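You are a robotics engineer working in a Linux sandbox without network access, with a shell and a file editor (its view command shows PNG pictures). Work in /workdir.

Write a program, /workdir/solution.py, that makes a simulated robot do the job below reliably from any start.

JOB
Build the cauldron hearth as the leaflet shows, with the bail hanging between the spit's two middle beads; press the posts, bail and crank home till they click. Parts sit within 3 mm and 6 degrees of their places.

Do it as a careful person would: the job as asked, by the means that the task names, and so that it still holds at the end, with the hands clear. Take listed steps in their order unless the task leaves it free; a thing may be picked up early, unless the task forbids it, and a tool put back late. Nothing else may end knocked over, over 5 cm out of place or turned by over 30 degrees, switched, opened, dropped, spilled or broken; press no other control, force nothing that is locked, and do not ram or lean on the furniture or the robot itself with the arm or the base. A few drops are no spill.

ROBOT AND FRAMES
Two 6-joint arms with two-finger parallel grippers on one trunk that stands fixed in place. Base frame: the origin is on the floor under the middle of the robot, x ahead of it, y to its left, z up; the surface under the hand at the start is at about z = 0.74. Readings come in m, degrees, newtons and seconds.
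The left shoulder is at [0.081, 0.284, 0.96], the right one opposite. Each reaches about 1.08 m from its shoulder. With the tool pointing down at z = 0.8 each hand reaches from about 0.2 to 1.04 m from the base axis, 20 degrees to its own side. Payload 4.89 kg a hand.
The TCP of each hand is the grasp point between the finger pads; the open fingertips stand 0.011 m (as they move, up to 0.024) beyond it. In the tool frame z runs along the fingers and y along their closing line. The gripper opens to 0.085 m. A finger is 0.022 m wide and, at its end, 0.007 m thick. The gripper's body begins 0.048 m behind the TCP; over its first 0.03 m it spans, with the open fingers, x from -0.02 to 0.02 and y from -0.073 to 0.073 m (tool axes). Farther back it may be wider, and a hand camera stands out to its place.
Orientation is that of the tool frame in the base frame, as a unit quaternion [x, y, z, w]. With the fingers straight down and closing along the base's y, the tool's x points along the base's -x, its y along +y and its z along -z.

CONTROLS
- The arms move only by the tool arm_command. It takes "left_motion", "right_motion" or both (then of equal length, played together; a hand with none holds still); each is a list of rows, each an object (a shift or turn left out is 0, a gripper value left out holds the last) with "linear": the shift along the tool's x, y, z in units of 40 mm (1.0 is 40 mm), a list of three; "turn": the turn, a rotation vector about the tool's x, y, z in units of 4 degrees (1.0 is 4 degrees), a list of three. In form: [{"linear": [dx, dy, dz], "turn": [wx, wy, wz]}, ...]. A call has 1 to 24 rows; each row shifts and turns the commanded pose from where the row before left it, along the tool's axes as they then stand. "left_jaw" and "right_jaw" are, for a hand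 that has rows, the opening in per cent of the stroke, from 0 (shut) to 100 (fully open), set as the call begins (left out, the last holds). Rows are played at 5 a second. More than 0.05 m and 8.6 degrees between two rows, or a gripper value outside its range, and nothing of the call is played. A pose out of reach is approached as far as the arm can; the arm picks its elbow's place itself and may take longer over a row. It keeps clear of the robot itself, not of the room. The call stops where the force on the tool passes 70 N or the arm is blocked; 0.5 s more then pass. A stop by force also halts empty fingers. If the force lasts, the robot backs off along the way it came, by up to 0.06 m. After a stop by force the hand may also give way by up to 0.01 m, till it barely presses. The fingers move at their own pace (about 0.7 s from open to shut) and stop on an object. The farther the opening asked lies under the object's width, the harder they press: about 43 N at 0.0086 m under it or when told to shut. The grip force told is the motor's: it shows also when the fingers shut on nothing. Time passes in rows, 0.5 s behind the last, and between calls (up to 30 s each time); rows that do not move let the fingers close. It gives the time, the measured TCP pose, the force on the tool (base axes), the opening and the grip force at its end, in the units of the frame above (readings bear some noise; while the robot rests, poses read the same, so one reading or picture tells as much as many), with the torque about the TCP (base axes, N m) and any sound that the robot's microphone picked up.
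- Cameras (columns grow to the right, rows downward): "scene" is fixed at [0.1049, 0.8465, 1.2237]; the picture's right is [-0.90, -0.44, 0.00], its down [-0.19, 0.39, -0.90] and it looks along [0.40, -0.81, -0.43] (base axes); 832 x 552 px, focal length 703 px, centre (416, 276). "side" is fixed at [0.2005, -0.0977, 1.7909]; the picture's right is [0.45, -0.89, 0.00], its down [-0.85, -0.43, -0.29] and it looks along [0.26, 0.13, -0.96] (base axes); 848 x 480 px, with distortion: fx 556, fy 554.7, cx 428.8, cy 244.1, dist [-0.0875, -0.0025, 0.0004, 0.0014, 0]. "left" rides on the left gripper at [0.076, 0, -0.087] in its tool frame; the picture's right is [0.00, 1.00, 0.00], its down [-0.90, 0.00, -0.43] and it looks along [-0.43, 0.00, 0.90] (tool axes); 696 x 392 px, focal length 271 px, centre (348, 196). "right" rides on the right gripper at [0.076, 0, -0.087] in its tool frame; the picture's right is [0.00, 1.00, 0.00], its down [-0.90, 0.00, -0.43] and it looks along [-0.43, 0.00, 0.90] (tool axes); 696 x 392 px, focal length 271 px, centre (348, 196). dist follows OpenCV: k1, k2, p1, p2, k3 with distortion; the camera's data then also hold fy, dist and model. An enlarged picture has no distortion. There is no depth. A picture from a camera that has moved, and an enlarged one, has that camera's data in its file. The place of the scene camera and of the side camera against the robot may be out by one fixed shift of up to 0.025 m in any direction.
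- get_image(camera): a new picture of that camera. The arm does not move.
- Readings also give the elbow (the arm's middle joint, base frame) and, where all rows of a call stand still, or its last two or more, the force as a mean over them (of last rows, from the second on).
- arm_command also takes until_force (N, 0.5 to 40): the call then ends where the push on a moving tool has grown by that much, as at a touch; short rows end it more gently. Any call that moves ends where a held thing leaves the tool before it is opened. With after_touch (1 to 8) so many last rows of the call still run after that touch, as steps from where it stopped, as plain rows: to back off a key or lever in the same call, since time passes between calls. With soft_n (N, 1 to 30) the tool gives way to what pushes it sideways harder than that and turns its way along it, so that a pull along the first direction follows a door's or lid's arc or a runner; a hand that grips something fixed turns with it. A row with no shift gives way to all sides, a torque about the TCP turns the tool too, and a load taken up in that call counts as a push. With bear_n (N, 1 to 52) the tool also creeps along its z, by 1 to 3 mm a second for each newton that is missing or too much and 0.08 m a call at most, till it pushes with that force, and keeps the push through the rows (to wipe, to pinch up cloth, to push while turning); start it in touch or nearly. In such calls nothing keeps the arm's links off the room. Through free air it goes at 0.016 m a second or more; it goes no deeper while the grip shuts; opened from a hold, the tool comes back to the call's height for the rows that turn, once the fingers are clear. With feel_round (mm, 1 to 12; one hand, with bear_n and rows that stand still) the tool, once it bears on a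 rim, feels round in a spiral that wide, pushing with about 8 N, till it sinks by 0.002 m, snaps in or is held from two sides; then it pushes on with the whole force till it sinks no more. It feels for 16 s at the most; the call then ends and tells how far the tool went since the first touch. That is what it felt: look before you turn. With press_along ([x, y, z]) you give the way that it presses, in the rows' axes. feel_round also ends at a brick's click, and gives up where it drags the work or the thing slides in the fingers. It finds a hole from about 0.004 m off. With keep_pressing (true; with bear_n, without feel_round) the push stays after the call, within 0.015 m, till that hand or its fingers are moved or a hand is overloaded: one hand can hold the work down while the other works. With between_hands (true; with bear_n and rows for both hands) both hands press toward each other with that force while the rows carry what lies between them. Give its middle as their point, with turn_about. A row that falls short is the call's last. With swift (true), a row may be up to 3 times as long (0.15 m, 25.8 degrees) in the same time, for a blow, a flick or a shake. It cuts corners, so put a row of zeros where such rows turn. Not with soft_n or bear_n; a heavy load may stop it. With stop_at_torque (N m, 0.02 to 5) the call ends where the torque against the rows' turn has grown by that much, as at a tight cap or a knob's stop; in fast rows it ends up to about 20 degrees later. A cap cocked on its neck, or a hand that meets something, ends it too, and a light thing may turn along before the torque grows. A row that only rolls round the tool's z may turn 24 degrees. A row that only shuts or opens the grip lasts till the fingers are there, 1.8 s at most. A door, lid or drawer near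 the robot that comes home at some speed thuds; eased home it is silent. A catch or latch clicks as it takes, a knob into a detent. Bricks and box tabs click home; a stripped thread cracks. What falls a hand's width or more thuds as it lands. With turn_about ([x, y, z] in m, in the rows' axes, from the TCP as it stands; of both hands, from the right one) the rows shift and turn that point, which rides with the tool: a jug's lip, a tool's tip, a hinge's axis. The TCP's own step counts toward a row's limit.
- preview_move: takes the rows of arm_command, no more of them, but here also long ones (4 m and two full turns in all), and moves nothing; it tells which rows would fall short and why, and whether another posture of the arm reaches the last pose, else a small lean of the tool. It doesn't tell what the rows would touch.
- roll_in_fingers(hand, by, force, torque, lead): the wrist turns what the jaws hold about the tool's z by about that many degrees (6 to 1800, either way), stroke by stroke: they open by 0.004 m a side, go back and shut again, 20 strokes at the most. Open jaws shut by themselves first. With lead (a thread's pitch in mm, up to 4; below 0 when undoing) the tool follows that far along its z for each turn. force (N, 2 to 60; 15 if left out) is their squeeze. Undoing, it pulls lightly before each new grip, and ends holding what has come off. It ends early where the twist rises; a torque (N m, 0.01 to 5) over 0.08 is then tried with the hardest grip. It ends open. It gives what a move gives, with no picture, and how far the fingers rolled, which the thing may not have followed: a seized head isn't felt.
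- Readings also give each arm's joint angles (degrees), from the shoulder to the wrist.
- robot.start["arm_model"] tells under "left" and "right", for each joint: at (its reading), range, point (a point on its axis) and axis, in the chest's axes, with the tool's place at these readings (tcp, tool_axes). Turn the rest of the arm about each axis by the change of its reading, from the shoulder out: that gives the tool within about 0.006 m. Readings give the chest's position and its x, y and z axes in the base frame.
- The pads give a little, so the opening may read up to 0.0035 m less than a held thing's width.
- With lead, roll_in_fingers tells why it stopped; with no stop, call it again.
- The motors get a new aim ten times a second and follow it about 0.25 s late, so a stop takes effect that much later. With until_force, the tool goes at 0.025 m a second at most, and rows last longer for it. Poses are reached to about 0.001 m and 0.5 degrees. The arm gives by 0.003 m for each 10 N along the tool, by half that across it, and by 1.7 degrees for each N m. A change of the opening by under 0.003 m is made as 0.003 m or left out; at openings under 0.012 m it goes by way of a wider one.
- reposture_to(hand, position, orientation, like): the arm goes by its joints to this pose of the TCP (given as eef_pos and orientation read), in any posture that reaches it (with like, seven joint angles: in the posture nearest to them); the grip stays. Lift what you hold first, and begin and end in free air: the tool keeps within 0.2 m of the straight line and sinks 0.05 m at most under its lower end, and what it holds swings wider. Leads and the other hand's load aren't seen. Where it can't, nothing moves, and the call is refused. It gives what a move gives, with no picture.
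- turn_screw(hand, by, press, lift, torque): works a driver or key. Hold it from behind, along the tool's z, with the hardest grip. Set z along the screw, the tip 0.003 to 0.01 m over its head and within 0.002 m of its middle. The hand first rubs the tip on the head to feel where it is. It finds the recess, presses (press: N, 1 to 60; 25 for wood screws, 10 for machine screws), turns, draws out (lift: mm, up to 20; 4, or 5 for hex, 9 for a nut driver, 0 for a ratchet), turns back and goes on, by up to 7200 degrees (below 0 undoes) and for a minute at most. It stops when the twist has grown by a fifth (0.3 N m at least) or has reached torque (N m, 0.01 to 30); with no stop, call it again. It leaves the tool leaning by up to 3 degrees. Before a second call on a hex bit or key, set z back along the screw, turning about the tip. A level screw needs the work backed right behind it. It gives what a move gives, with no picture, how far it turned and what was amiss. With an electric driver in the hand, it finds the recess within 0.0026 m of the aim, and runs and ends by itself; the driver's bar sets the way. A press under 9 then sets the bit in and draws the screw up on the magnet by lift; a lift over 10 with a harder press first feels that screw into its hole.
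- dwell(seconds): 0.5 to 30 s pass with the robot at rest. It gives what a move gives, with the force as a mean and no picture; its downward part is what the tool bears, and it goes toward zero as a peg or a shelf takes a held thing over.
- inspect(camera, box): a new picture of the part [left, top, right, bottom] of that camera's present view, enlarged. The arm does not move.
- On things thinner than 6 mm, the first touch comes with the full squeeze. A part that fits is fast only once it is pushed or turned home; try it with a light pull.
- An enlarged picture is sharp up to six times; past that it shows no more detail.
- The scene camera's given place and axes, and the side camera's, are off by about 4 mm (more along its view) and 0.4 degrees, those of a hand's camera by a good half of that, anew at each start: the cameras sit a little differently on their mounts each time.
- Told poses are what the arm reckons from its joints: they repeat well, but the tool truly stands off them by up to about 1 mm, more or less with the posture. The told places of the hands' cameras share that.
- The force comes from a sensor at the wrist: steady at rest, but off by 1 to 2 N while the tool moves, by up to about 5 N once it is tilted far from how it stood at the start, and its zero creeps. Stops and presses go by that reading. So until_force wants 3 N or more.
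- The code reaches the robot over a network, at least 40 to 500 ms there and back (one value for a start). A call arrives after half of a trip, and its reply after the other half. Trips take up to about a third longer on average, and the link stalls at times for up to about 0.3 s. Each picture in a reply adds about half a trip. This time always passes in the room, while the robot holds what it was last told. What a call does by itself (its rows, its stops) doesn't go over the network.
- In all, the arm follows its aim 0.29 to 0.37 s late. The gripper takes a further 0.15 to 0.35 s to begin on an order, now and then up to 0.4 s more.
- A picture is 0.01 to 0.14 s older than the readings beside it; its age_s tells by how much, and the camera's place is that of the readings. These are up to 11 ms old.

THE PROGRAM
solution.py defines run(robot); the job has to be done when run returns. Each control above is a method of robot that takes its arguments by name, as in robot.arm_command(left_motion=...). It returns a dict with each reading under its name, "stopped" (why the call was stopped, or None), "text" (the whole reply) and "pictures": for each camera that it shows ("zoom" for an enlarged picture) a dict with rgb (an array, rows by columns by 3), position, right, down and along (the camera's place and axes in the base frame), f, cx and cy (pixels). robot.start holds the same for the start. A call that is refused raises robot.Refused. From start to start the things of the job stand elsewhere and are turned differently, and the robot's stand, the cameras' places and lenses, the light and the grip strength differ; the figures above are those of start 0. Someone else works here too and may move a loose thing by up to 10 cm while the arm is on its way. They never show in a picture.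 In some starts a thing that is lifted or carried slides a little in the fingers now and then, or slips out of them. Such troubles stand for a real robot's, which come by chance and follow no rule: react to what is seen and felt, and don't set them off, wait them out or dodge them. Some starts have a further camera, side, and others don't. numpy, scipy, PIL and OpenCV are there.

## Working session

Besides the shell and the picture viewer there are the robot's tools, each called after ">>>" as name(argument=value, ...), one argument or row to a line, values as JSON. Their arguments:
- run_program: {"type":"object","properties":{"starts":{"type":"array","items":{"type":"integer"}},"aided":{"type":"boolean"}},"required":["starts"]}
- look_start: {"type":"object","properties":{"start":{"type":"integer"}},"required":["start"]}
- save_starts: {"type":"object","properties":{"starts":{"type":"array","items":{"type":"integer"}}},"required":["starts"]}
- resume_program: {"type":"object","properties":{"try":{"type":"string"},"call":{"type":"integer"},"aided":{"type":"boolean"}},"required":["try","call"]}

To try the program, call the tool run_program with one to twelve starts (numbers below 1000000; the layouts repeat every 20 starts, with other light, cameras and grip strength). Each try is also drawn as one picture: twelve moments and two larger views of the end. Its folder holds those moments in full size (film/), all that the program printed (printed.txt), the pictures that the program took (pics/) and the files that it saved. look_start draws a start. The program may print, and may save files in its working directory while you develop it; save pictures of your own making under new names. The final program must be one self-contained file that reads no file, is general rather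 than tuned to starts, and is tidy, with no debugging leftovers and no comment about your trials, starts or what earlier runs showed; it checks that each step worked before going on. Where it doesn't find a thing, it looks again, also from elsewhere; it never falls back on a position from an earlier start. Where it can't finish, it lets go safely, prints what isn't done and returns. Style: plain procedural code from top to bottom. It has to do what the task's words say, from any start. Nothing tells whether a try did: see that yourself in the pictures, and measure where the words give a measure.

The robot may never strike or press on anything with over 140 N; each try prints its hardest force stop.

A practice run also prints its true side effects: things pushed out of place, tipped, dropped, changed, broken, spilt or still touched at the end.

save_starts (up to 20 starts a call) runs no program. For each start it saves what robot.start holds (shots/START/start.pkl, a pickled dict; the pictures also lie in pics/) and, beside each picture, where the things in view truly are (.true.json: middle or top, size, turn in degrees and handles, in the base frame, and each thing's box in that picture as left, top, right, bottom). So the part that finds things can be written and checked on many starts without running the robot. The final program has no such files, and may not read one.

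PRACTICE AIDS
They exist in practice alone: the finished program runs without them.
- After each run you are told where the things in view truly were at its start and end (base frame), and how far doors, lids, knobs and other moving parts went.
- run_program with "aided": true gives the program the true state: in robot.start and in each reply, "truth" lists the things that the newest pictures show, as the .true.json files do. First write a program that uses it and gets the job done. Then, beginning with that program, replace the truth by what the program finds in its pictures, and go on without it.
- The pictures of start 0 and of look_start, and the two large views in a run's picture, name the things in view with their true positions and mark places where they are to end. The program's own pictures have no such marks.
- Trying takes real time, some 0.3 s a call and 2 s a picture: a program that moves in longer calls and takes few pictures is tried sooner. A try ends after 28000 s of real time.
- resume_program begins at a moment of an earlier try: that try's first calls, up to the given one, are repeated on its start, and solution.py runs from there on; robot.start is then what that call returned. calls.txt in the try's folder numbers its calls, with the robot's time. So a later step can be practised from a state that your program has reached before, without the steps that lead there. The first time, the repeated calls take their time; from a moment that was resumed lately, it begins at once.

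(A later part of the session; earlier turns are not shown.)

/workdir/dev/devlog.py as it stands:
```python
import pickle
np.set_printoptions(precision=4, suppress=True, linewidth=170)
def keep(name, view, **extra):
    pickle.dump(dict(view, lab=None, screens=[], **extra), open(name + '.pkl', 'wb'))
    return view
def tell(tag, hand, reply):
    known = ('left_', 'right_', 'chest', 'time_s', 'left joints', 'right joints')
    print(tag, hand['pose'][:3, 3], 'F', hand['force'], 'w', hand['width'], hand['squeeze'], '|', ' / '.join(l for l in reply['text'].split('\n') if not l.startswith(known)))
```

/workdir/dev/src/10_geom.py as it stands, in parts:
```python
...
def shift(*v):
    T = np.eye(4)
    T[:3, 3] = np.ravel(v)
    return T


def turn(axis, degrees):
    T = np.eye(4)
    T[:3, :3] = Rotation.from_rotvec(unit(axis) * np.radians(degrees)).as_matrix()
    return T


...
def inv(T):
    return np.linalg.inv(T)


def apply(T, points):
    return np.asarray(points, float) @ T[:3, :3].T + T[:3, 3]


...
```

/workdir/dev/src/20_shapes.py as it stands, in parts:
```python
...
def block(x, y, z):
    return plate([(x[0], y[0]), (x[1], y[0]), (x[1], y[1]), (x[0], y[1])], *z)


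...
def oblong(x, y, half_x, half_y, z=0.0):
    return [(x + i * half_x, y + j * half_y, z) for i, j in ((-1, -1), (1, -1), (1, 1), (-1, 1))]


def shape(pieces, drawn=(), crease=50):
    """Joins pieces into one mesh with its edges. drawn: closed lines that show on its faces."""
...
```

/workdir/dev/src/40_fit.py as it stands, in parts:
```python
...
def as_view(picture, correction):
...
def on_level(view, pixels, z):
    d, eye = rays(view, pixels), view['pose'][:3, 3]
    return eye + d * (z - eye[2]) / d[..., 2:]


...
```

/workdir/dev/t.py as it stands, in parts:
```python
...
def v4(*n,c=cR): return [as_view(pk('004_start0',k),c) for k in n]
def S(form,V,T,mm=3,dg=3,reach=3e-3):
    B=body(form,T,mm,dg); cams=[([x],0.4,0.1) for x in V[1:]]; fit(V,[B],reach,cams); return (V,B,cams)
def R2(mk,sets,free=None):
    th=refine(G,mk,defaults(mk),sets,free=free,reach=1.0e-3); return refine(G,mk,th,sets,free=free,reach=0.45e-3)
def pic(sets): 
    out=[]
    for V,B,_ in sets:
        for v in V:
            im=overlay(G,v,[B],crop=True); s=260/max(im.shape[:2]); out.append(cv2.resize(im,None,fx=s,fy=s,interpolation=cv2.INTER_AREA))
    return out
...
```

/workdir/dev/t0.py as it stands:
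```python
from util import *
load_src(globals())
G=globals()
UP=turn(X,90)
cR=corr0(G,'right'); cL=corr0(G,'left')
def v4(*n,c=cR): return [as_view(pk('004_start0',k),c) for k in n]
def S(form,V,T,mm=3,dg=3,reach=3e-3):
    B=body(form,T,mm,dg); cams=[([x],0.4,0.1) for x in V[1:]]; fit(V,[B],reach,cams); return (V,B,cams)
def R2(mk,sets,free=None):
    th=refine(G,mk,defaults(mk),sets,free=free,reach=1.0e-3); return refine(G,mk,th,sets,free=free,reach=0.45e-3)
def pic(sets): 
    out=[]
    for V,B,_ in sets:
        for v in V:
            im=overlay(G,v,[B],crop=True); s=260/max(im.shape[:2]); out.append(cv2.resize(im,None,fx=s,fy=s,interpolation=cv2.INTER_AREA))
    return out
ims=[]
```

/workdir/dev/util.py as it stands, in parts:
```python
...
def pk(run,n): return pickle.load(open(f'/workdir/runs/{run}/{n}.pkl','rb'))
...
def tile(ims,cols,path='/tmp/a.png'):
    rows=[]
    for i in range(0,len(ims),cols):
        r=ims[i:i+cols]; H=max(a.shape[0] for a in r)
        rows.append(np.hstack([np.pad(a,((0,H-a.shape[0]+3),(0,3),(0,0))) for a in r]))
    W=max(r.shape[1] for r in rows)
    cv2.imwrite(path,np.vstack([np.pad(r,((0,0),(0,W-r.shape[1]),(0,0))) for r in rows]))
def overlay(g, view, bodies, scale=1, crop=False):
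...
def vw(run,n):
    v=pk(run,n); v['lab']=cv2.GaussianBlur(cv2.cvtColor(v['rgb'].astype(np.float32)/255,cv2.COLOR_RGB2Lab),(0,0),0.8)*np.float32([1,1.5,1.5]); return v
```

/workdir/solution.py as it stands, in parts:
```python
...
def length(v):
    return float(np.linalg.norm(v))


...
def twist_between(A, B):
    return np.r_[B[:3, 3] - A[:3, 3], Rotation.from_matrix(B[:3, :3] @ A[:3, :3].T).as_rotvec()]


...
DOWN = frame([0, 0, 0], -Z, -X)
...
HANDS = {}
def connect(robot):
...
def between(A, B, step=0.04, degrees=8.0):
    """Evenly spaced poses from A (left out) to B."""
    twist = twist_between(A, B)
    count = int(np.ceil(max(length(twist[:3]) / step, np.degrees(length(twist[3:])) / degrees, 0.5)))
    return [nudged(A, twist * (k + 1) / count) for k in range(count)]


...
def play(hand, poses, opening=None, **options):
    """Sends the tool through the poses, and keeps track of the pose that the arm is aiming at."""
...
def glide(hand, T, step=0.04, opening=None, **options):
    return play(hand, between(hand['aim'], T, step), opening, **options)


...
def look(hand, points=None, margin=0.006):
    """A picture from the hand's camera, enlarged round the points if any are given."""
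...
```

View /tmp/a.png

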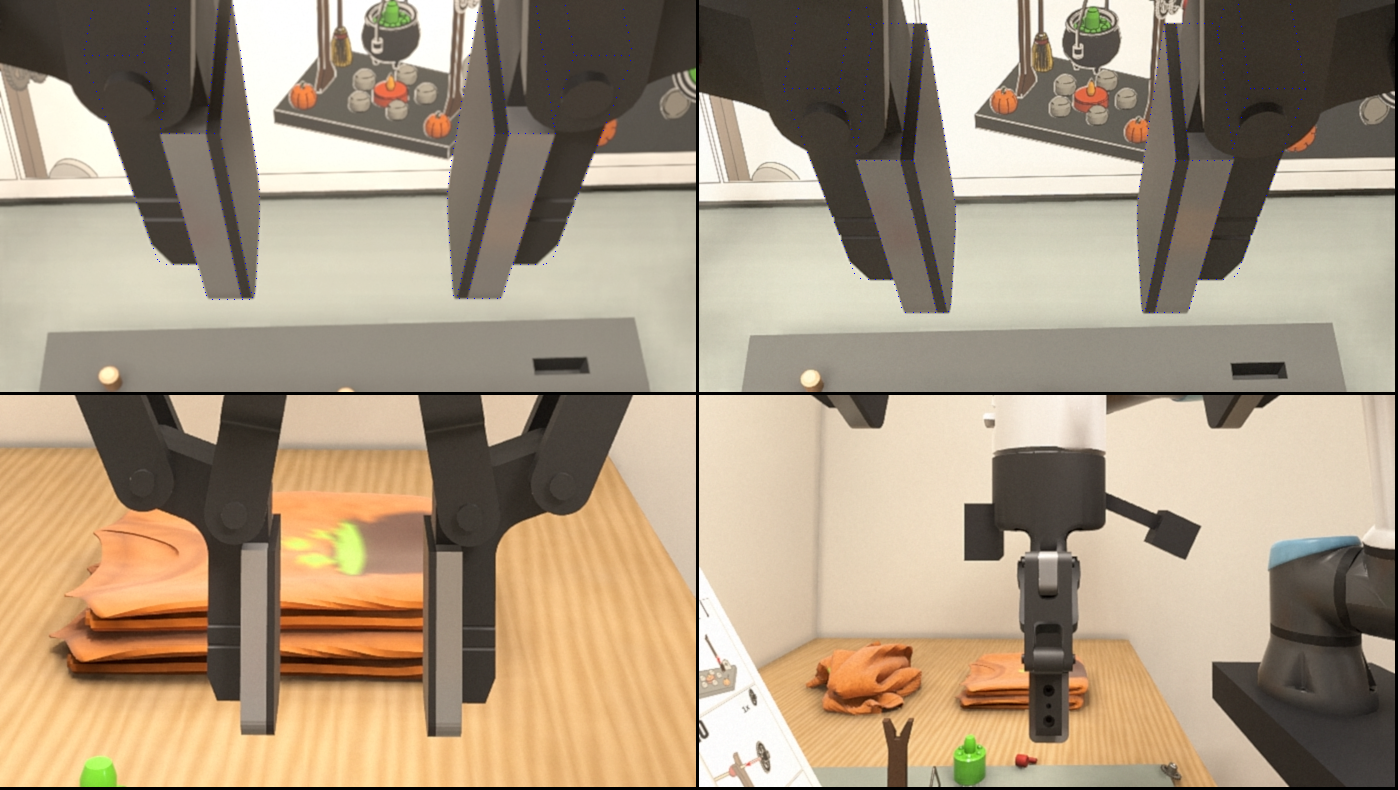

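```bash
cd /workdir/dev; cat t0.py > t.py; cat >> t.py <<'EOF'
def hold(x,y,z,sx,sy):
  def f(a=x,b=y,h=z,sa=sx,sb=sy): return shape([block((-a,a),(-b,b),(0,h))],[oblong(0,0,sa,sb,h+0.01)])
  return f
mk=hold(24.5,9,24,18.5,3.5); s=[S(mk(),v4('post_front','post_side','post_side_bot')+[vw('008_start0','plug_own')],shift(0.5645,-0.110,0.746)@turn(Z,2),[4,2,0.1],[0.1,0.1,2],4e-3)]; R2(mk,s); ims+=pic(s)
mk=hold(18,8,9.5,9.5,3.3); s=[S(mk(),v4('head','head_top',c=cL),shift(0.551,0.33,0.746)@turn(Z,-88),[2,2,0.1],[0.1,0.1,2],4e-3)]; R2(mk,s); ims+=pic(s)
def blocks(a=7,h=14): return shape([block((s*32-a,s*32+a),(-a,a),(0,h)) for s in (-1,1)])
s=[S(blocks(),v4('bail_side','bail_top'),shift(0.5654,-0.205,0.746)@turn(Z,92),[1,1,0.1],[0.1,0.1,2])]; R2(blocks,s); ims+=pic(s)
def rests(d=35,a=4,b=12,h=12,b2=7,h2=20): return shape([block((s*d-a,s*d+a),(-b,b),(0,h)) for s in (-1,1)]+[block((s*d-a,s*d+a),(-b2,b2),(h,h2)) for s in (-1,1)])
s=[S(rests(),v4('spit_top','spit_side'),shift(0.3487,0.0337,0.746)@turn(Z,92),[1,1,0.1],[0.1,0.1,2])]; R2(rests,s); ims+=[overlay(G,v,[s[0][1]],2,crop=True) for v in s[0][0]]
tile(ims,5)
st=pickle.load(open('/workdir/shots/0/start.pkl','rb'))
v=as_view(st['pictures']['scene'],np.eye(4))
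B=shift(0.4836,0.0377,0.762)@turn(Z,2)
print(apply(inv(B),on_level(v,[[53,375],[465,508],[623,224]],0.746)))
EOF
python3 t.py | grep -v score | awk 'NR%2==0 || NR>8'
```

```text
{'a': '24.35±0.07', 'b': '9.24±0.02', 'h': '23.80±0.09', 'sa': '18.00±0.10', 'sb': '3.32±0.03'}
{'a': '17.74±0.04', 'b': '8.95±0.02', 'h': '9.05±0.05', 'sa': '9.45±0.05', 'sb': '3.63±0.02'}
{'a': '7.02±0.02', 'h': '13.83±0.06'}
{'d': '35.06±0.03', 'a': '3.83±0.02', 'b': '11.75±0.05', 'h': '14.43±0.13', 'b2': '7.06±0.05', 'h2': '19.58±0.13'}
[[ 0.3479  0.3432 -0.016 ]
 [-0.1887  0.3471 -0.016 ]
 [-0.203  -0.4581 -0.016 ]]
```

View /tmp/a.png

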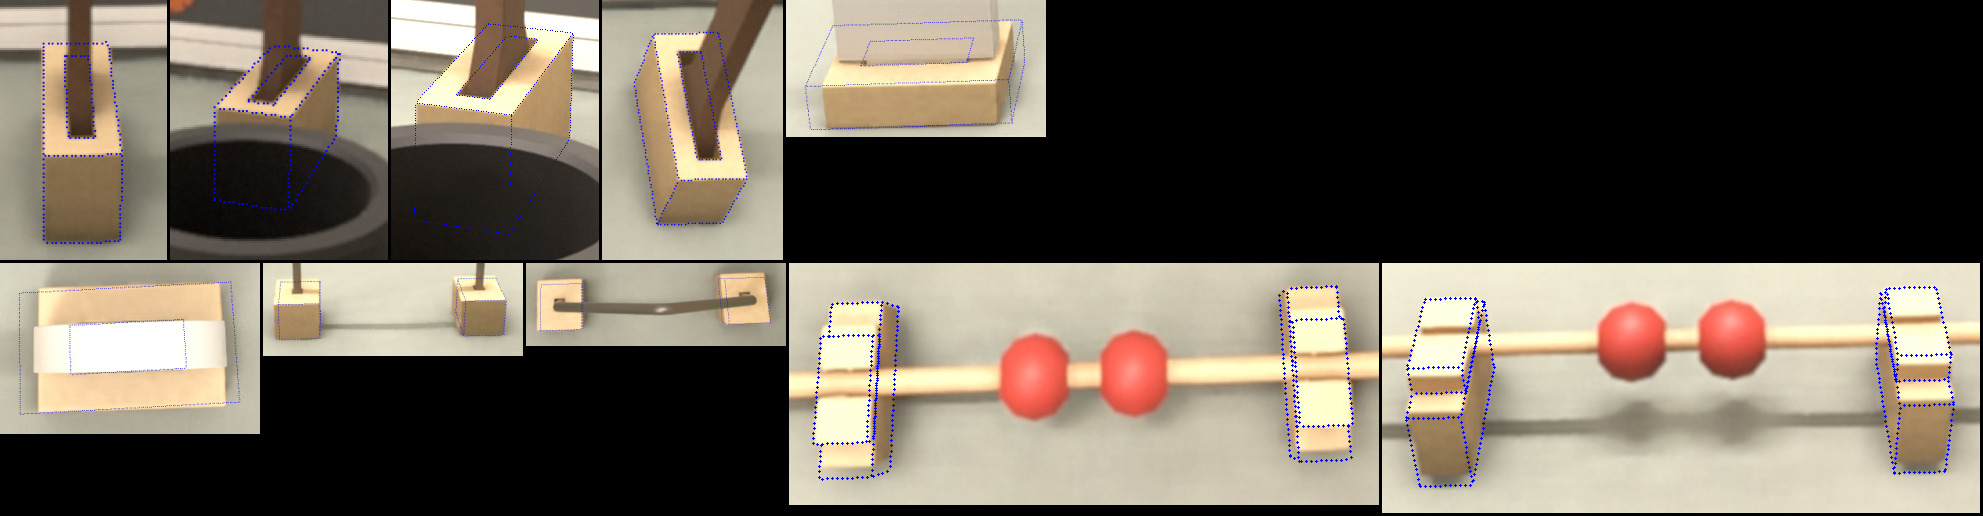

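```bash
cd /workdir/dev; cat > e3.py <<'EOF'
def run(robot):
    connect(robot)
    for name, hand in HANDS.items():
        s = hand['side']
        glide(hand, shift(0, 0, 1.12 - hand['aim'][2, 3]) @ hand['aim'])
        glide(hand, shift(0.62, s * 0.56, 1.12) @ DOWN)
    for name, hand in HANDS.items():
        s = hand['side']
        for k, (x, y) in enumerate(((0.68, 0.36), (0.51, 0.36), (0.34, 0.36), (0.34, 0.12), (0.51, 0.12), (0.68, 0.12))):
            T = shift(x, s * y, 1.12) @ DOWN
            r = play(hand, between(hand['aim'], T) + [T, T])
            if length(twist_between(T, hand['pose'])[:3]) > 0.001: tell('off', hand, r)
            keep(f'{name}{k}', as_view(robot.inspect(camera=name, box=[130, 0, 566, 245])['pictures']['zoom'], np.eye(4)), tool=hand['pose'], width=hand['width'])
        keep(f'{name}_fingers', look(hand, apply(hand['pose'], [[0, 0.05, 0], [0, -0.05, 0], [0, 0, -0.02]])), tool=hand['pose'], width=hand['width'])
        glide(hand, shift(0.62, s * 0.56, 1.12) @ DOWN)
    keep('scene', as_view(robot.get_image(camera='scene')['pictures']['scene'], np.eye(4)))
EOF
cat src/*.py devlog.py e3.py > ../solution.py
```

```text
(no output)
```

>>> run_program(
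  starts=[0,1,2,3,4,5,6,7,8,9],
)

```text
start 0: the program ran to its end; ended at 43 s after 33 calls; force stops 0; side effects: none; picture: runs/010_start0/film.png
truly, at the start (base frame, m): hearth base middle [0.484, 0.038, 0.757], turned -88.0 degrees; fire light middle [0.488, 0.402, 0.762], turned 132.0 degrees; hearth stone middle [0.292, 0.185, 0.753], turned -89.0 degrees; hearth stone middle [0.366, 0.327, 0.753], turned 49.0 degrees; hearth stone middle [0.307, 0.343, 0.753], turned -4.0 degrees; hearth stone middle [0.435, 0.346, 0.753], turned 168.0 degrees; hearth stone middle [0.381, 0.215, 0.753], turned -162.0 degrees; small pumpkin middle [0.308, 0.388, 0.758], turned -127.0 degrees; small pumpkin middle [0.281, 0.233, 0.756], turned 43.0 degrees; toy broom middle [0.552, 0.265, 0.792], turned -88.0 degrees; headstone middle [0.55, 0.33, 0.771], turned -88.0 degrees; lugged cauldron middle [0.459, -0.138, 0.769], turned 2.0 degrees; potion plug middle [0.545, -0.297, 0.77], turned 156.0 degrees; beaded spit middle [0.349, 0.022, 0.762], turned -178.0 degrees; big spit gear middle [0.296, -0.225, 0.75], turned -141.0 degrees; little spit gear middle [0.3, -0.31, 0.749], turned -63.0 degrees
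truly, at the end (base frame, m): hearth base middle [0.484, 0.038, 0.757], turned -88.0 degrees; fire light middle [0.488, 0.402, 0.762], turned 132.0 degrees; hearth stone middle [0.292, 0.185, 0.753], turned -89.0 degrees; hearth stone middle [0.366, 0.327, 0.753], turned 49.0 degrees; hearth stone middle [0.307, 0.343, 0.753], turned -4.0 degrees; hearth stone middle [0.435, 0.346, 0.753], turned 168.0 degrees; hearth stone middle [0.381, 0.215, 0.753], turned -162.0 degrees; small pumpkin middle [0.308, 0.388, 0.758], turned -127.0 degrees; small pumpkin middle [0.281, 0.233, 0.756], turned 43.0 degrees; toy broom middle [0.552, 0.265, 0.792], turned -88.0 degrees; headstone middle [0.55, 0.33, 0.771], turned -88.0 degrees; lugged cauldron middle [0.459, -0.138, 0.769], turned 2.0 degrees; potion plug middle [0.545, -0.297, 0.77], turned 156.0 degrees; beaded spit middle [0.349, 0.022, 0.762], turned -178.0 degrees; big spit gear middle [0.296, -0.225, 0.75], turned -141.0 degrees; little spit gear middle [0.3, -0.31, 0.749], turned -63.0 degrees

start 1: the program ran to its end; ended at 52 s after 33 calls; force stops 0; side effects: none; picture: runs/010_start1/film.png
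truly, at the start (base frame, m): hearth base middle [0.482, -0.022, 0.757], turned -88.0 degrees; fire light middle [0.605, 0.288, 0.762], turned -104.0 degrees; hearth stone middle [0.308, 0.312, 0.753], turned 152.0 degrees; hearth stone middle [0.52, 0.249, 0.753], turned 85.0 degrees; hearth stone middle [0.589, 0.238, 0.753], turned -179.0 degrees; hearth stone middle [0.346, 0.173, 0.753], turned 165.0 degrees; hearth stone middle [0.634, 0.221, 0.753], turned -163.0 degrees; small pumpkin middle [0.364, 0.113, 0.758], turned -10.0 degrees; small pumpkin middle [0.464, 0.134, 0.758], turned 56.0 degrees; toy broom middle [0.55, 0.206, 0.792], turned -88.0 degrees; headstone middle [0.548, 0.271, 0.771], turned -88.0 degrees; lugged cauldron middle [0.458, -0.197, 0.769], turned 2.0 degrees; potion plug middle [0.373, -0.262, 0.77], turned 62.0 degrees; beaded spit middle [0.348, -0.038, 0.762], turned -178.0 degrees; big spit gear middle [0.31, -0.182, 0.751], turned 178.0 degrees; little spit gear middle [0.471, -0.373, 0.751], turned -6.0 degrees
truly, at the end (base frame, m): hearth base middle [0.482, -0.022, 0.757], turned -88.0 degrees; fire light middle [0.605, 0.288, 0.762], turned -104.0 degrees; hearth stone middle [0.308, 0.312, 0.753], turned 152.0 degrees; hearth stone middle [0.52, 0.249, 0.753], turned 85.0 degrees; hearth stone middle [0.589, 0.238, 0.753], turned -179.0 degrees; hearth stone middle [0.346, 0.173, 0.753], turned 165.0 degrees; hearth stone middle [0.634, 0.221, 0.753], turned -163.0 degrees; small pumpkin middle [0.364, 0.113, 0.758], turned -10.0 degrees; small pumpkin middle [0.464, 0.134, 0.758], turned 56.0 degrees; toy broom middle [0.55, 0.206, 0.792], turned -88.0 degrees; headstone middle [0.548, 0.271, 0.771], turned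 -88.0 degrees; lugged cauldron middle [0.458, -0.197, 0.769], turned 2.0 degrees; potion plug middle [0.373, -0.262, 0.77], turned 62.0 degrees; beaded spit middle [0.348, -0.038, 0.762], turned -178.0 degrees; big spit gear middle [0.31, -0.182, 0.751], turned 178.0 degrees; little spit gear middle [0.471, -0.373, 0.751], turned -6.0 degrees
off [0.5098 0.3605 1.1191] F [-0.34  0.12 -0.16] w 0.0851 0.0 | 
off [ 0.3402 -0.361   1.1197] F [-0.24  0.11 -0.07] w 0.0851 0.1 | 
off [ 0.3399 -0.1211  1.1205] F [-0.21  0.55  0.14] w 0.0851 0.0 | 
off [ 0.5106 -0.1208  1.1197] F [ 0.    0.26 -0.1 ] w 0.0851 0.0 | 
off [ 0.6805 -0.121   1.1195] F [0.15 0.18 0.39] w 0.0851 0.1 |

start 2: the program ran to its end; ended at 48 s after 33 calls; force stops 0; side effects: none; picture: runs/010_start2/film.png
truly, at the start (base frame, m): hearth base middle [0.608, 0.068, 0.757], turned -93.0 degrees; fire light middle [0.552, 0.231, 0.762], turned -93.0 degrees; hearth stone middle [0.616, 0.218, 0.753], turned 76.0 degrees; hearth stone middle [0.443, 0.463, 0.747], turned 88.0 degrees; hearth stone middle [0.426, 0.314, 0.751], turned -66.0 degrees; hearth stone middle [0.749, 0.357, 0.753], turned 160.0 degrees; hearth stone middle [0.796, 0.334, 0.753], turned -116.0 degrees; small pumpkin middle [0.571, 0.338, 0.758], turned 23.0 degrees; small pumpkin middle [0.382, 0.266, 0.752], turned 125.0 degrees; toy broom middle [0.695, 0.288, 0.792], turned -93.0 degrees; headstone middle [0.698, 0.353, 0.771], turned -93.0 degrees; lugged cauldron middle [0.569, -0.106, 0.769], turned -3.0 degrees; potion plug middle [0.706, -0.26, 0.77], turned 132.0 degrees; beaded spit middle [0.473, 0.063, 0.762], turned 177.0 degrees; big spit gear middle [0.402, -0.034, 0.749], turned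 66.0 degrees; little spit gear middle [0.509, 0.072, 0.751], turned 47.0 degrees
truly, at the end (base frame, m): hearth base middle [0.608, 0.068, 0.757], turned -93.0 degrees; fire light middle [0.552, 0.231, 0.762], turned -93.0 degrees; hearth stone middle [0.616, 0.218, 0.753], turned 76.0 degrees; hearth stone middle [0.443, 0.463, 0.747], turned 88.0 degrees; hearth stone middle [0.426, 0.314, 0.751], turned -66.0 degrees; hearth stone middle [0.749, 0.357, 0.753], turned 160.0 degrees; hearth stone middle [0.796, 0.334, 0.753], turned -116.0 degrees; small pumpkin middle [0.571, 0.338, 0.758], turned 23.0 degrees; small pumpkin middle [0.382, 0.266, 0.752], turned 125.0 degrees; toy broom middle [0.695, 0.288, 0.792], turned -93.0 degrees; headstone middle [0.698, 0.353, 0.771], turned -93.0 degrees; lugged cauldron middle [0.569, -0.106, 0.769], turned -3.0 degrees; potion plug middle [0.706, -0.26, 0.77], turned 132.0 degrees; beaded spit middle [0.473, 0.063, 0.762], turned 177.0 degrees; big spit gear middle [0.402, -0.034, 0.749], turned 66.0 degrees; little spit gear middle [0.509, 0.072, 0.751], turned 47.0 degrees
off [ 0.3401 -0.3608  1.1191] F [-0.45 -0.15  0.27] w 0.0852 0.1 |

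start 3: the program ran to its end; ended at 45 s after 33 calls; force stops 0; side effects: none; picture: runs/010_start3/film.png
truly, at the start (base frame, m): hearth base middle [0.603, -0.16, 0.757], turned -90.0 degrees; fire light middle [0.534, 0.107, 0.762], turned -158.0 degrees; hearth stone middle [0.492, 0.169, 0.753], turned 143.0 degrees; hearth stone middle [0.624, -0.022, 0.753], turned 162.0 degrees; hearth stone middle [0.385, 0.179, 0.747], turned -172.0 degrees; hearth stone middle [0.731, 0.203, 0.752], turned -100.0 degrees; hearth stone middle [0.425, 0.055, 0.753], turned -29.0 degrees; small pumpkin middle [0.599, 0.164, 0.758], turned -170.0 degrees; small pumpkin middle [0.671, 0.205, 0.757], turned -119.0 degrees; toy broom middle [0.68, 0.065, 0.792], turned -90.0 degrees; headstone middle [0.68, 0.13, 0.771], turned -90.0 degrees; lugged cauldron middle [0.562, -0.322, 0.769], turned 90.0 degrees; potion plug middle [0.424, -0.249, 0.77], turned 179.0 degrees; beaded spit middle [0.468, -0.171, 0.762], turned 180.0 degrees; big spit gear middle [0.548, -0.522, 0.75], turned 94.0 degrees; little spit gear middle [0.435, -0.501, 0.751], turned 173.0 degrees
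truly, at the end (base frame, m): hearth base middle [0.603, -0.16, 0.757], turned -90.0 degrees; fire light middle [0.534, 0.107, 0.762], turned -158.0 degrees; hearth stone middle [0.492, 0.169, 0.753], turned 143.0 degrees; hearth stone middle [0.624, -0.022, 0.753], turned 162.0 degrees; hearth stone middle [0.385, 0.179, 0.747], turned -172.0 degrees; hearth stone middle [0.731, 0.203, 0.752], turned -100.0 degrees; hearth stone middle [0.425, 0.055, 0.753], turned -29.0 degrees; small pumpkin middle [0.599, 0.164, 0.758], turned -170.0 degrees; small pumpkin middle [0.671, 0.205, 0.757], turned -119.0 degrees; toy broom middle [0.68, 0.065, 0.792], turned -90.0 degrees; headstone middle [0.68, 0.13, 0.771], turned -90.0 degrees; lugged cauldron middle [0.562, -0.322, 0.769], turned 90.0 degrees; potion plug middle [0.424, -0.249, 0.77], turned 179.0 degrees; beaded spit middle [0.468, -0.171, 0.762], turned 180.0 degrees; big spit gear middle [0.548, -0.522, 0.75], turned 94.0 degrees; little spit gear middle [0.435, -0.501, 0.751], turned 173.0 degrees

start 4: the program ran to its end; ended at 45 s after 33 calls; force stops 0; side effects: none; picture: runs/010_start4/film.png
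truly, at the start (base frame, m): hearth base middle [0.53, -0.107, 0.757], turned -90.0 degrees; fire light middle [0.577, 0.239, 0.762], turned -50.0 degrees; hearth stone middle [0.551, 0.153, 0.753], turned -167.0 degrees; hearth stone middle [0.418, 0.188, 0.753], turned -93.0 degrees; hearth stone middle [0.67, 0.257, 0.752], turned -66.0 degrees; hearth stone middle [0.35, 0.065, 0.753], turned -51.0 degrees; hearth stone middle [0.372, 0.143, 0.753], turned -153.0 degrees; small pumpkin middle [0.35, 0.239, 0.758], turned 124.0 degrees; small pumpkin middle [0.328, 0.148, 0.755], turned -179.0 degrees; toy broom middle [0.605, 0.118, 0.792], turned -90.0 degrees; headstone middle [0.605, 0.183, 0.771], turned -90.0 degrees; lugged cauldron middle [0.5, -0.282, 0.769], turned 0.0 degrees; potion plug middle [0.415, -0.254, 0.77], turned 94.0 degrees; beaded spit middle [0.395, -0.119, 0.762], turned 180.0 degrees; big spit gear middle [0.349, -0.413, 0.751], turned 24.0 degrees; little spit gear middle [0.661, -0.409, 0.751], turned 0.0 degrees
truly, at the end (base frame, m): hearth base middle [0.53, -0.107, 0.757], turned -90.0 degrees; fire light middle [0.577, 0.239, 0.762], turned -50.0 degrees; hearth stone middle [0.551, 0.153, 0.753], turned -167.0 degrees; hearth stone middle [0.418, 0.188, 0.753], turned -93.0 degrees; hearth stone middle [0.67, 0.257, 0.752], turned -66.0 degrees; hearth stone middle [0.35, 0.065, 0.753], turned -51.0 degrees; hearth stone middle [0.372, 0.143, 0.753], turned -153.0 degrees; small pumpkin middle [0.35, 0.239, 0.758], turned 124.0 degrees; small pumpkin middle [0.328, 0.148, 0.755], turned -179.0 degrees; toy broom middle [0.605, 0.118, 0.792], turned -90.0 degrees; headstone middle [0.605, 0.183, 0.771], turned -90.0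 degrees; lugged cauldron middle [0.5, -0.282, 0.769], turned 0.0 degrees; potion plug middle [0.415, -0.254, 0.77], turned 94.0 degrees; beaded spit middle [0.395, -0.119, 0.762], turned 180.0 degrees; big spit gear middle [0.349, -0.413, 0.751], turned 24.0 degrees; little spit gear middle [0.661, -0.409, 0.751], turned 0.0 degrees

start 5: the program ran to its end; ended at 44 s after 33 calls; force stops 0; side effects: none; picture: runs/010_start5/film.png
truly, at the start (base frame, m): hearth base middle [0.533, -0.092, 0.757], turned -91.0 degrees; fire light middle [0.364, 0.143, 0.762], turned -66.0 degrees; hearth stone middle [0.365, 0.237, 0.753], turned 146.0 degrees; hearth stone middle [0.359, 0.062, 0.753], turned 43.0 degrees; hearth stone middle [0.435, 0.264, 0.753], turned 147.0 degrees; hearth stone middle [0.556, 0.079, 0.753], turned -67.0 degrees; hearth stone middle [0.46, 0.312, 0.747], turned -55.0 degrees; small pumpkin middle [0.697, 0.172, 0.758], turned 119.0 degrees; small pumpkin middle [0.498, 0.057, 0.758], turned 97.0 degrees; toy broom middle [0.613, 0.131, 0.792], turned -91.0 degrees; headstone middle [0.615, 0.196, 0.771], turned -91.0 degrees; lugged cauldron middle [0.499, -0.267, 0.769], turned -1.0 degrees; potion plug middle [0.557, -0.393, 0.77], turned 27.0 degrees; beaded spit middle [0.397, -0.101, 0.762], turned 179.0 degrees; big spit gear middle [0.477, -0.41, 0.751], turned -124.0 degrees; little spit gear middle [0.343, -0.163, 0.751], turned -134.0 degrees
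truly, at the end (base frame, m): hearth base middle [0.533, -0.092, 0.757], turned -91.0 degrees; fire light middle [0.364, 0.143, 0.762], turned -66.0 degrees; hearth stone middle [0.365, 0.237, 0.753], turned 146.0 degrees; hearth stone middle [0.359, 0.062, 0.753], turned 43.0 degrees; hearth stone middle [0.435, 0.264, 0.753], turned 147.0 degrees; hearth stone middle [0.556, 0.079, 0.753], turned -67.0 degrees; hearth stone middle [0.46, 0.312, 0.747], turned -55.0 degrees; small pumpkin middle [0.697, 0.172, 0.758], turned 119.0 degrees; small pumpkin middle [0.498, 0.057, 0.758], turned 97.0 degrees; toy broom middle [0.613, 0.131, 0.792], turned -91.0 degrees; headstone middle [0.615, 0.196, 0.771], turned -91.0 degrees; lugged cauldron middle [0.499, -0.267, 0.769], turned -1.0 degrees; potion plug middle [0.557, -0.393, 0.77], turned 27.0 degrees; beaded spit middle [0.397, -0.101, 0.762], turned 179.0 degrees; big spit gear middle [0.477, -0.41, 0.751], turned -124.0 degrees; little spit gear middle [0.343, -0.163, 0.751], turned -134.0 degrees

start 6: the program ran to its end; ended at 41 s after 33 calls; force stops 0; side effects: none; picture: runs/010_start6/film.png
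truly, at the start (base frame, m): hearth base middle [0.58, 0.093, 0.757], turned -90.0 degrees; fire light middle [0.531, 0.299, 0.762], turned -14.0 degrees; hearth stone middle [0.565, 0.416, 0.753], turned -117.0 degrees; hearth stone middle [0.404, 0.29, 0.753], turned -167.0 degrees; hearth stone middle [0.423, 0.34, 0.753], turned -141.0 degrees; hearth stone middle [0.477, 0.242, 0.753], turned -164.0 degrees; hearth stone middle [0.755, 0.384, 0.753], turned -162.0 degrees; small pumpkin middle [0.704, 0.336, 0.758], turned 29.0 degrees; small pumpkin middle [0.457, 0.458, 0.757], turned 8.0 degrees; toy broom middle [0.655, 0.318, 0.792], turned -90.0 degrees; headstone middle [0.655, 0.383, 0.771], turned -90.0 degrees; lugged cauldron middle [0.524, -0.075, 0.769], turned 73.0 degrees; potion plug middle [0.432, -0.235, 0.77], turned -41.0 degrees; beaded spit middle [0.445, 0.081, 0.762], turned 180.0 degrees; big spit gear middle [0.383, 0.083, 0.749], turned 78.0 degrees; little spit gear middle [0.699, -0.237, 0.751], turned -127.0 degrees
truly, at the end (base frame, m): hearth base middle [0.58, 0.093, 0.757], turned -90.0 degrees; fire light middle [0.531, 0.299, 0.762], turned -14.0 degrees; hearth stone middle [0.565, 0.416, 0.753], turned -117.0 degrees; hearth stone middle [0.404, 0.29, 0.753], turned -167.0 degrees; hearth stone middle [0.423, 0.34, 0.753], turned -141.0 degrees; hearth stone middle [0.477, 0.242, 0.753], turned -164.0 degrees; hearth stone middle [0.755, 0.384, 0.753], turned -162.0 degrees; small pumpkin middle [0.704, 0.336, 0.758], turned 29.0 degrees; small pumpkin middle [0.457, 0.458, 0.757], turned 8.0 degrees; toy broom middle [0.655, 0.318, 0.792], turned -90.0 degrees; headstone middle [0.655, 0.383, 0.771], turned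 -90.0 degrees; lugged cauldron middle [0.524, -0.075, 0.769], turned 73.0 degrees; potion plug middle [0.432, -0.235, 0.77], turned -41.0 degrees; beaded spit middle [0.445, 0.081, 0.762], turned 180.0 degrees; big spit gear middle [0.383, 0.083, 0.749], turned 78.0 degrees; little spit gear middle [0.699, -0.237, 0.751], turned -127.0 degrees
off [ 0.681  -0.3596  1.1198] F [-0.03 -0.12  0.13] w 0.0851 0.1 |

start 7: the program ran to its end; ended at 58 s after 33 calls; force stops 0; side effects: none; picture: runs/010_start7/film.png
truly, at the start (base frame, m): hearth base middle [0.431, -0.063, 0.757], turned -89.0 degrees; fire light middle [0.242, 0.301, 0.76], turned 91.0 degrees; hearth stone middle [0.467, 0.21, 0.753], turned -153.0 degrees; hearth stone middle [0.337, 0.237, 0.753], turned 86.0 degrees; hearth stone middle [0.269, 0.118, 0.753], turned -170.0 degrees; hearth stone middle [0.461, 0.111, 0.753], turned 159.0 degrees; hearth stone middle [0.282, 0.047, 0.753], turned -146.0 degrees; small pumpkin middle [0.547, 0.274, 0.758], turned 39.0 degrees; small pumpkin middle [0.388, 0.266, 0.758], turned -91.0 degrees; toy broom middle [0.501, 0.164, 0.792], turned -89.0 degrees; headstone middle [0.499, 0.229, 0.771], turned -89.0 degrees; lugged cauldron middle [0.384, -0.227, 0.769], turned 143.0 degrees; potion plug middle [0.248, -0.148, 0.77], turned -74.0 degrees; beaded spit middle [0.297, -0.078, 0.762], turned -179.0 degrees; big spit gear middle [0.294, -0.382, 0.751], turned -144.0 degrees; little spit gear middle [0.362, -0.418, 0.751], turned -95.0 degrees
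truly, at the end (base frame, m): hearth base middle [0.431, -0.063, 0.757], turned -89.0 degrees; fire light middle [0.242, 0.301, 0.76], turned 91.0 degrees; hearth stone middle [0.467, 0.21, 0.753], turned -153.0 degrees; hearth stone middle [0.337, 0.237, 0.753], turned 86.0 degrees; hearth stone middle [0.269, 0.118, 0.753], turned -170.0 degrees; hearth stone middle [0.461, 0.111, 0.753], turned 159.0 degrees; hearth stone middle [0.282, 0.047, 0.753], turned -146.0 degrees; small pumpkin middle [0.547, 0.274, 0.758], turned 39.0 degrees; small pumpkin middle [0.388, 0.266, 0.758], turned -91.0 degrees; toy broom middle [0.501, 0.164, 0.792], turned -89.0 degrees; headstone middle [0.499, 0.229, 0.771], turned -89.0 degrees; lugged cauldron middle [0.384, -0.227, 0.769], turned 143.0 degrees; potion plug middle [0.248, -0.148, 0.77], turned -74.0 degrees; beaded spit middle [0.297, -0.078, 0.762], turned -179.0 degrees; big spit gear middle [0.294, -0.382, 0.751], turned -144.0 degrees; little spit gear middle [0.362, -0.418, 0.751], turned -95.0 degrees

start 8: the program ran to its end; ended at 45 s after 33 calls; force stops 0; side effects: none; picture: runs/010_start8/film.png
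truly, at the start (base frame, m): hearth base middle [0.531, -0.03, 0.757], turned -87.0 degrees; fire light middle [0.634, 0.308, 0.762], turned 18.0 degrees; hearth stone middle [0.385, 0.206, 0.753], turned 108.0 degrees; hearth stone middle [0.328, 0.132, 0.752], turned -80.0 degrees; hearth stone middle [0.432, 0.221, 0.753], turned 152.0 degrees; hearth stone middle [0.51, 0.208, 0.753], turned -32.0 degrees; hearth stone middle [0.455, 0.093, 0.753], turned -172.0 degrees; small pumpkin middle [0.385, 0.359, 0.752], turned 77.0 degrees; small pumpkin middle [0.667, 0.233, 0.758], turned 123.0 degrees; toy broom middle [0.594, 0.199, 0.792], turned -87.0 degrees; headstone middle [0.59, 0.264, 0.771], turned -87.0 degrees; lugged cauldron middle [0.493, -0.196, 0.769], turned -16.0 degrees; potion plug middle [0.45, -0.38, 0.77], turned -171.0 degrees; beaded spit middle [0.397, -0.049, 0.762], turned -177.0 degrees; big spit gear middle [0.356, -0.291, 0.751], turned 172.0 degrees; little spit gear middle [0.409, -0.18, 0.751], turned -115.0 degrees
truly, at the end (base frame, m): hearth base middle [0.531, -0.03, 0.757], turned -87.0 degrees; fire light middle [0.634, 0.308, 0.762], turned 18.0 degrees; hearth stone middle [0.385, 0.206, 0.753], turned 108.0 degrees; hearth stone middle [0.328, 0.132, 0.752], turned -80.0 degrees; hearth stone middle [0.432, 0.221, 0.753], turned 152.0 degrees; hearth stone middle [0.51, 0.208, 0.753], turned -32.0 degrees; hearth stone middle [0.455, 0.093, 0.753], turned -172.0 degrees; small pumpkin middle [0.385, 0.359, 0.752], turned 77.0 degrees; small pumpkin middle [0.667, 0.233, 0.758], turned 123.0 degrees; toy broom middle [0.594, 0.199, 0.792], turned -87.0 degrees; headstone middle [0.59, 0.264, 0.771], turned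 -87.0 degrees; lugged cauldron middle [0.493, -0.196, 0.769], turned -16.0 degrees; potion plug middle [0.45, -0.38, 0.77], turned -171.0 degrees; beaded spit middle [0.397, -0.049, 0.762], turned -177.0 degrees; big spit gear middle [0.356, -0.291, 0.751], turned 172.0 degrees; little spit gear middle [0.409, -0.18, 0.751], turned -115.0 degrees
off [0.3393 0.1207 1.1197] F [-0.14 -0.59  0.31] w 0.0853 0.0 |

start 9: the program ran to its end; ended at 53 s after 33 calls; force stops 0; side effects: none; picture: runs/010_start9/film.png
truly, at the start (base frame, m): hearth base middle [0.48, 0.043, 0.757], turned -90.0 degrees; fire light middle [0.577, 0.412, 0.76], turned 44.0 degrees; hearth stone middle [0.292, 0.162, 0.753], turned 50.0 degrees; hearth stone middle [0.497, 0.349, 0.753], turned -143.0 degrees; hearth stone middle [0.319, 0.24, 0.753], turned 137.0 degrees; hearth stone middle [0.512, 0.4, 0.753], turned -106.0 degrees; hearth stone middle [0.456, 0.407, 0.752], turned -94.0 degrees; small pumpkin middle [0.38, 0.417, 0.752], turned 104.0 degrees; small pumpkin middle [0.455, 0.176, 0.758], turned 144.0 degrees; toy broom middle [0.555, 0.268, 0.792], turned -90.0 degrees; headstone middle [0.555, 0.333, 0.771], turned -90.0 degrees; lugged cauldron middle [0.369, -0.131, 0.769], turned -162.0 degrees; potion plug middle [0.402, -0.287, 0.77], turned -74.0 degrees; beaded spit middle [0.345, 0.031, 0.762], turned 180.0 degrees; big spit gear middle [0.28, -0.164, 0.749], turned -21.0 degrees; little spit gear middle [0.51, -0.289, 0.751], turned -21.0 degrees
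truly, at the end (base frame, m): hearth base middle [0.48, 0.043, 0.757], turned -90.0 degrees; fire light middle [0.577, 0.412, 0.76], turned 44.0 degrees; hearth stone middle [0.292, 0.162, 0.753], turned 50.0 degrees; hearth stone middle [0.497, 0.349, 0.753], turned -143.0 degrees; hearth stone middle [0.319, 0.24, 0.753], turned 137.0 degrees; hearth stone middle [0.512, 0.4, 0.753], turned -106.0 degrees; hearth stone middle [0.456, 0.407, 0.752], turned -94.0 degrees; small pumpkin middle [0.38, 0.417, 0.752], turned 104.0 degrees; small pumpkin middle [0.455, 0.176, 0.758], turned 144.0 degrees; toy broom middle [0.555, 0.268, 0.792], turned -90.0 degrees; headstone middle [0.555, 0.333, 0.771], turned -90.0 degrees; lugged cauldron middle [0.369, -0.131, 0.769], turned -162.0 degrees; potion plug middle [0.402, -0.287, 0.77], turned -74.0 degrees; beaded spit middle [0.345, 0.031, 0.762], turned 180.0 degrees; big spit gear middle [0.28, -0.164, 0.749], turned -21.0 degrees; little spit gear middle [0.51, -0.289, 0.751], turned -21.0 degrees
off [ 0.3404 -0.3597  1.1191] F [-0.35  0.05 -0.07] w 0.0851 0.1 |
```

```bash
ls /workdir/runs | tail -10
```

```text
010_start0
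010_start1
010_start2
010_start3
010_start4
010_start5
010_start6
010_start7
010_start8
010_start9
```

```bash
cd /workdir/dev; cat > t.py <<'EOF'
from util import *
ims=[]
for s,ns in ((2,('left1','left2','right3','right1')),(4,('left1','left3','right3','right1')),(9,('left1','left4','right4','right2'))):
    ims+=[cv2.resize(pk(f'010_start{s}',n)['rgb'][::-1,::-1,::-1],None,fx=0.72,fy=0.72,interpolation=cv2.INTER_AREA) for n in ns]
tile(ims,4)
EOF
python3 t.py
```

```text
(no output)
```

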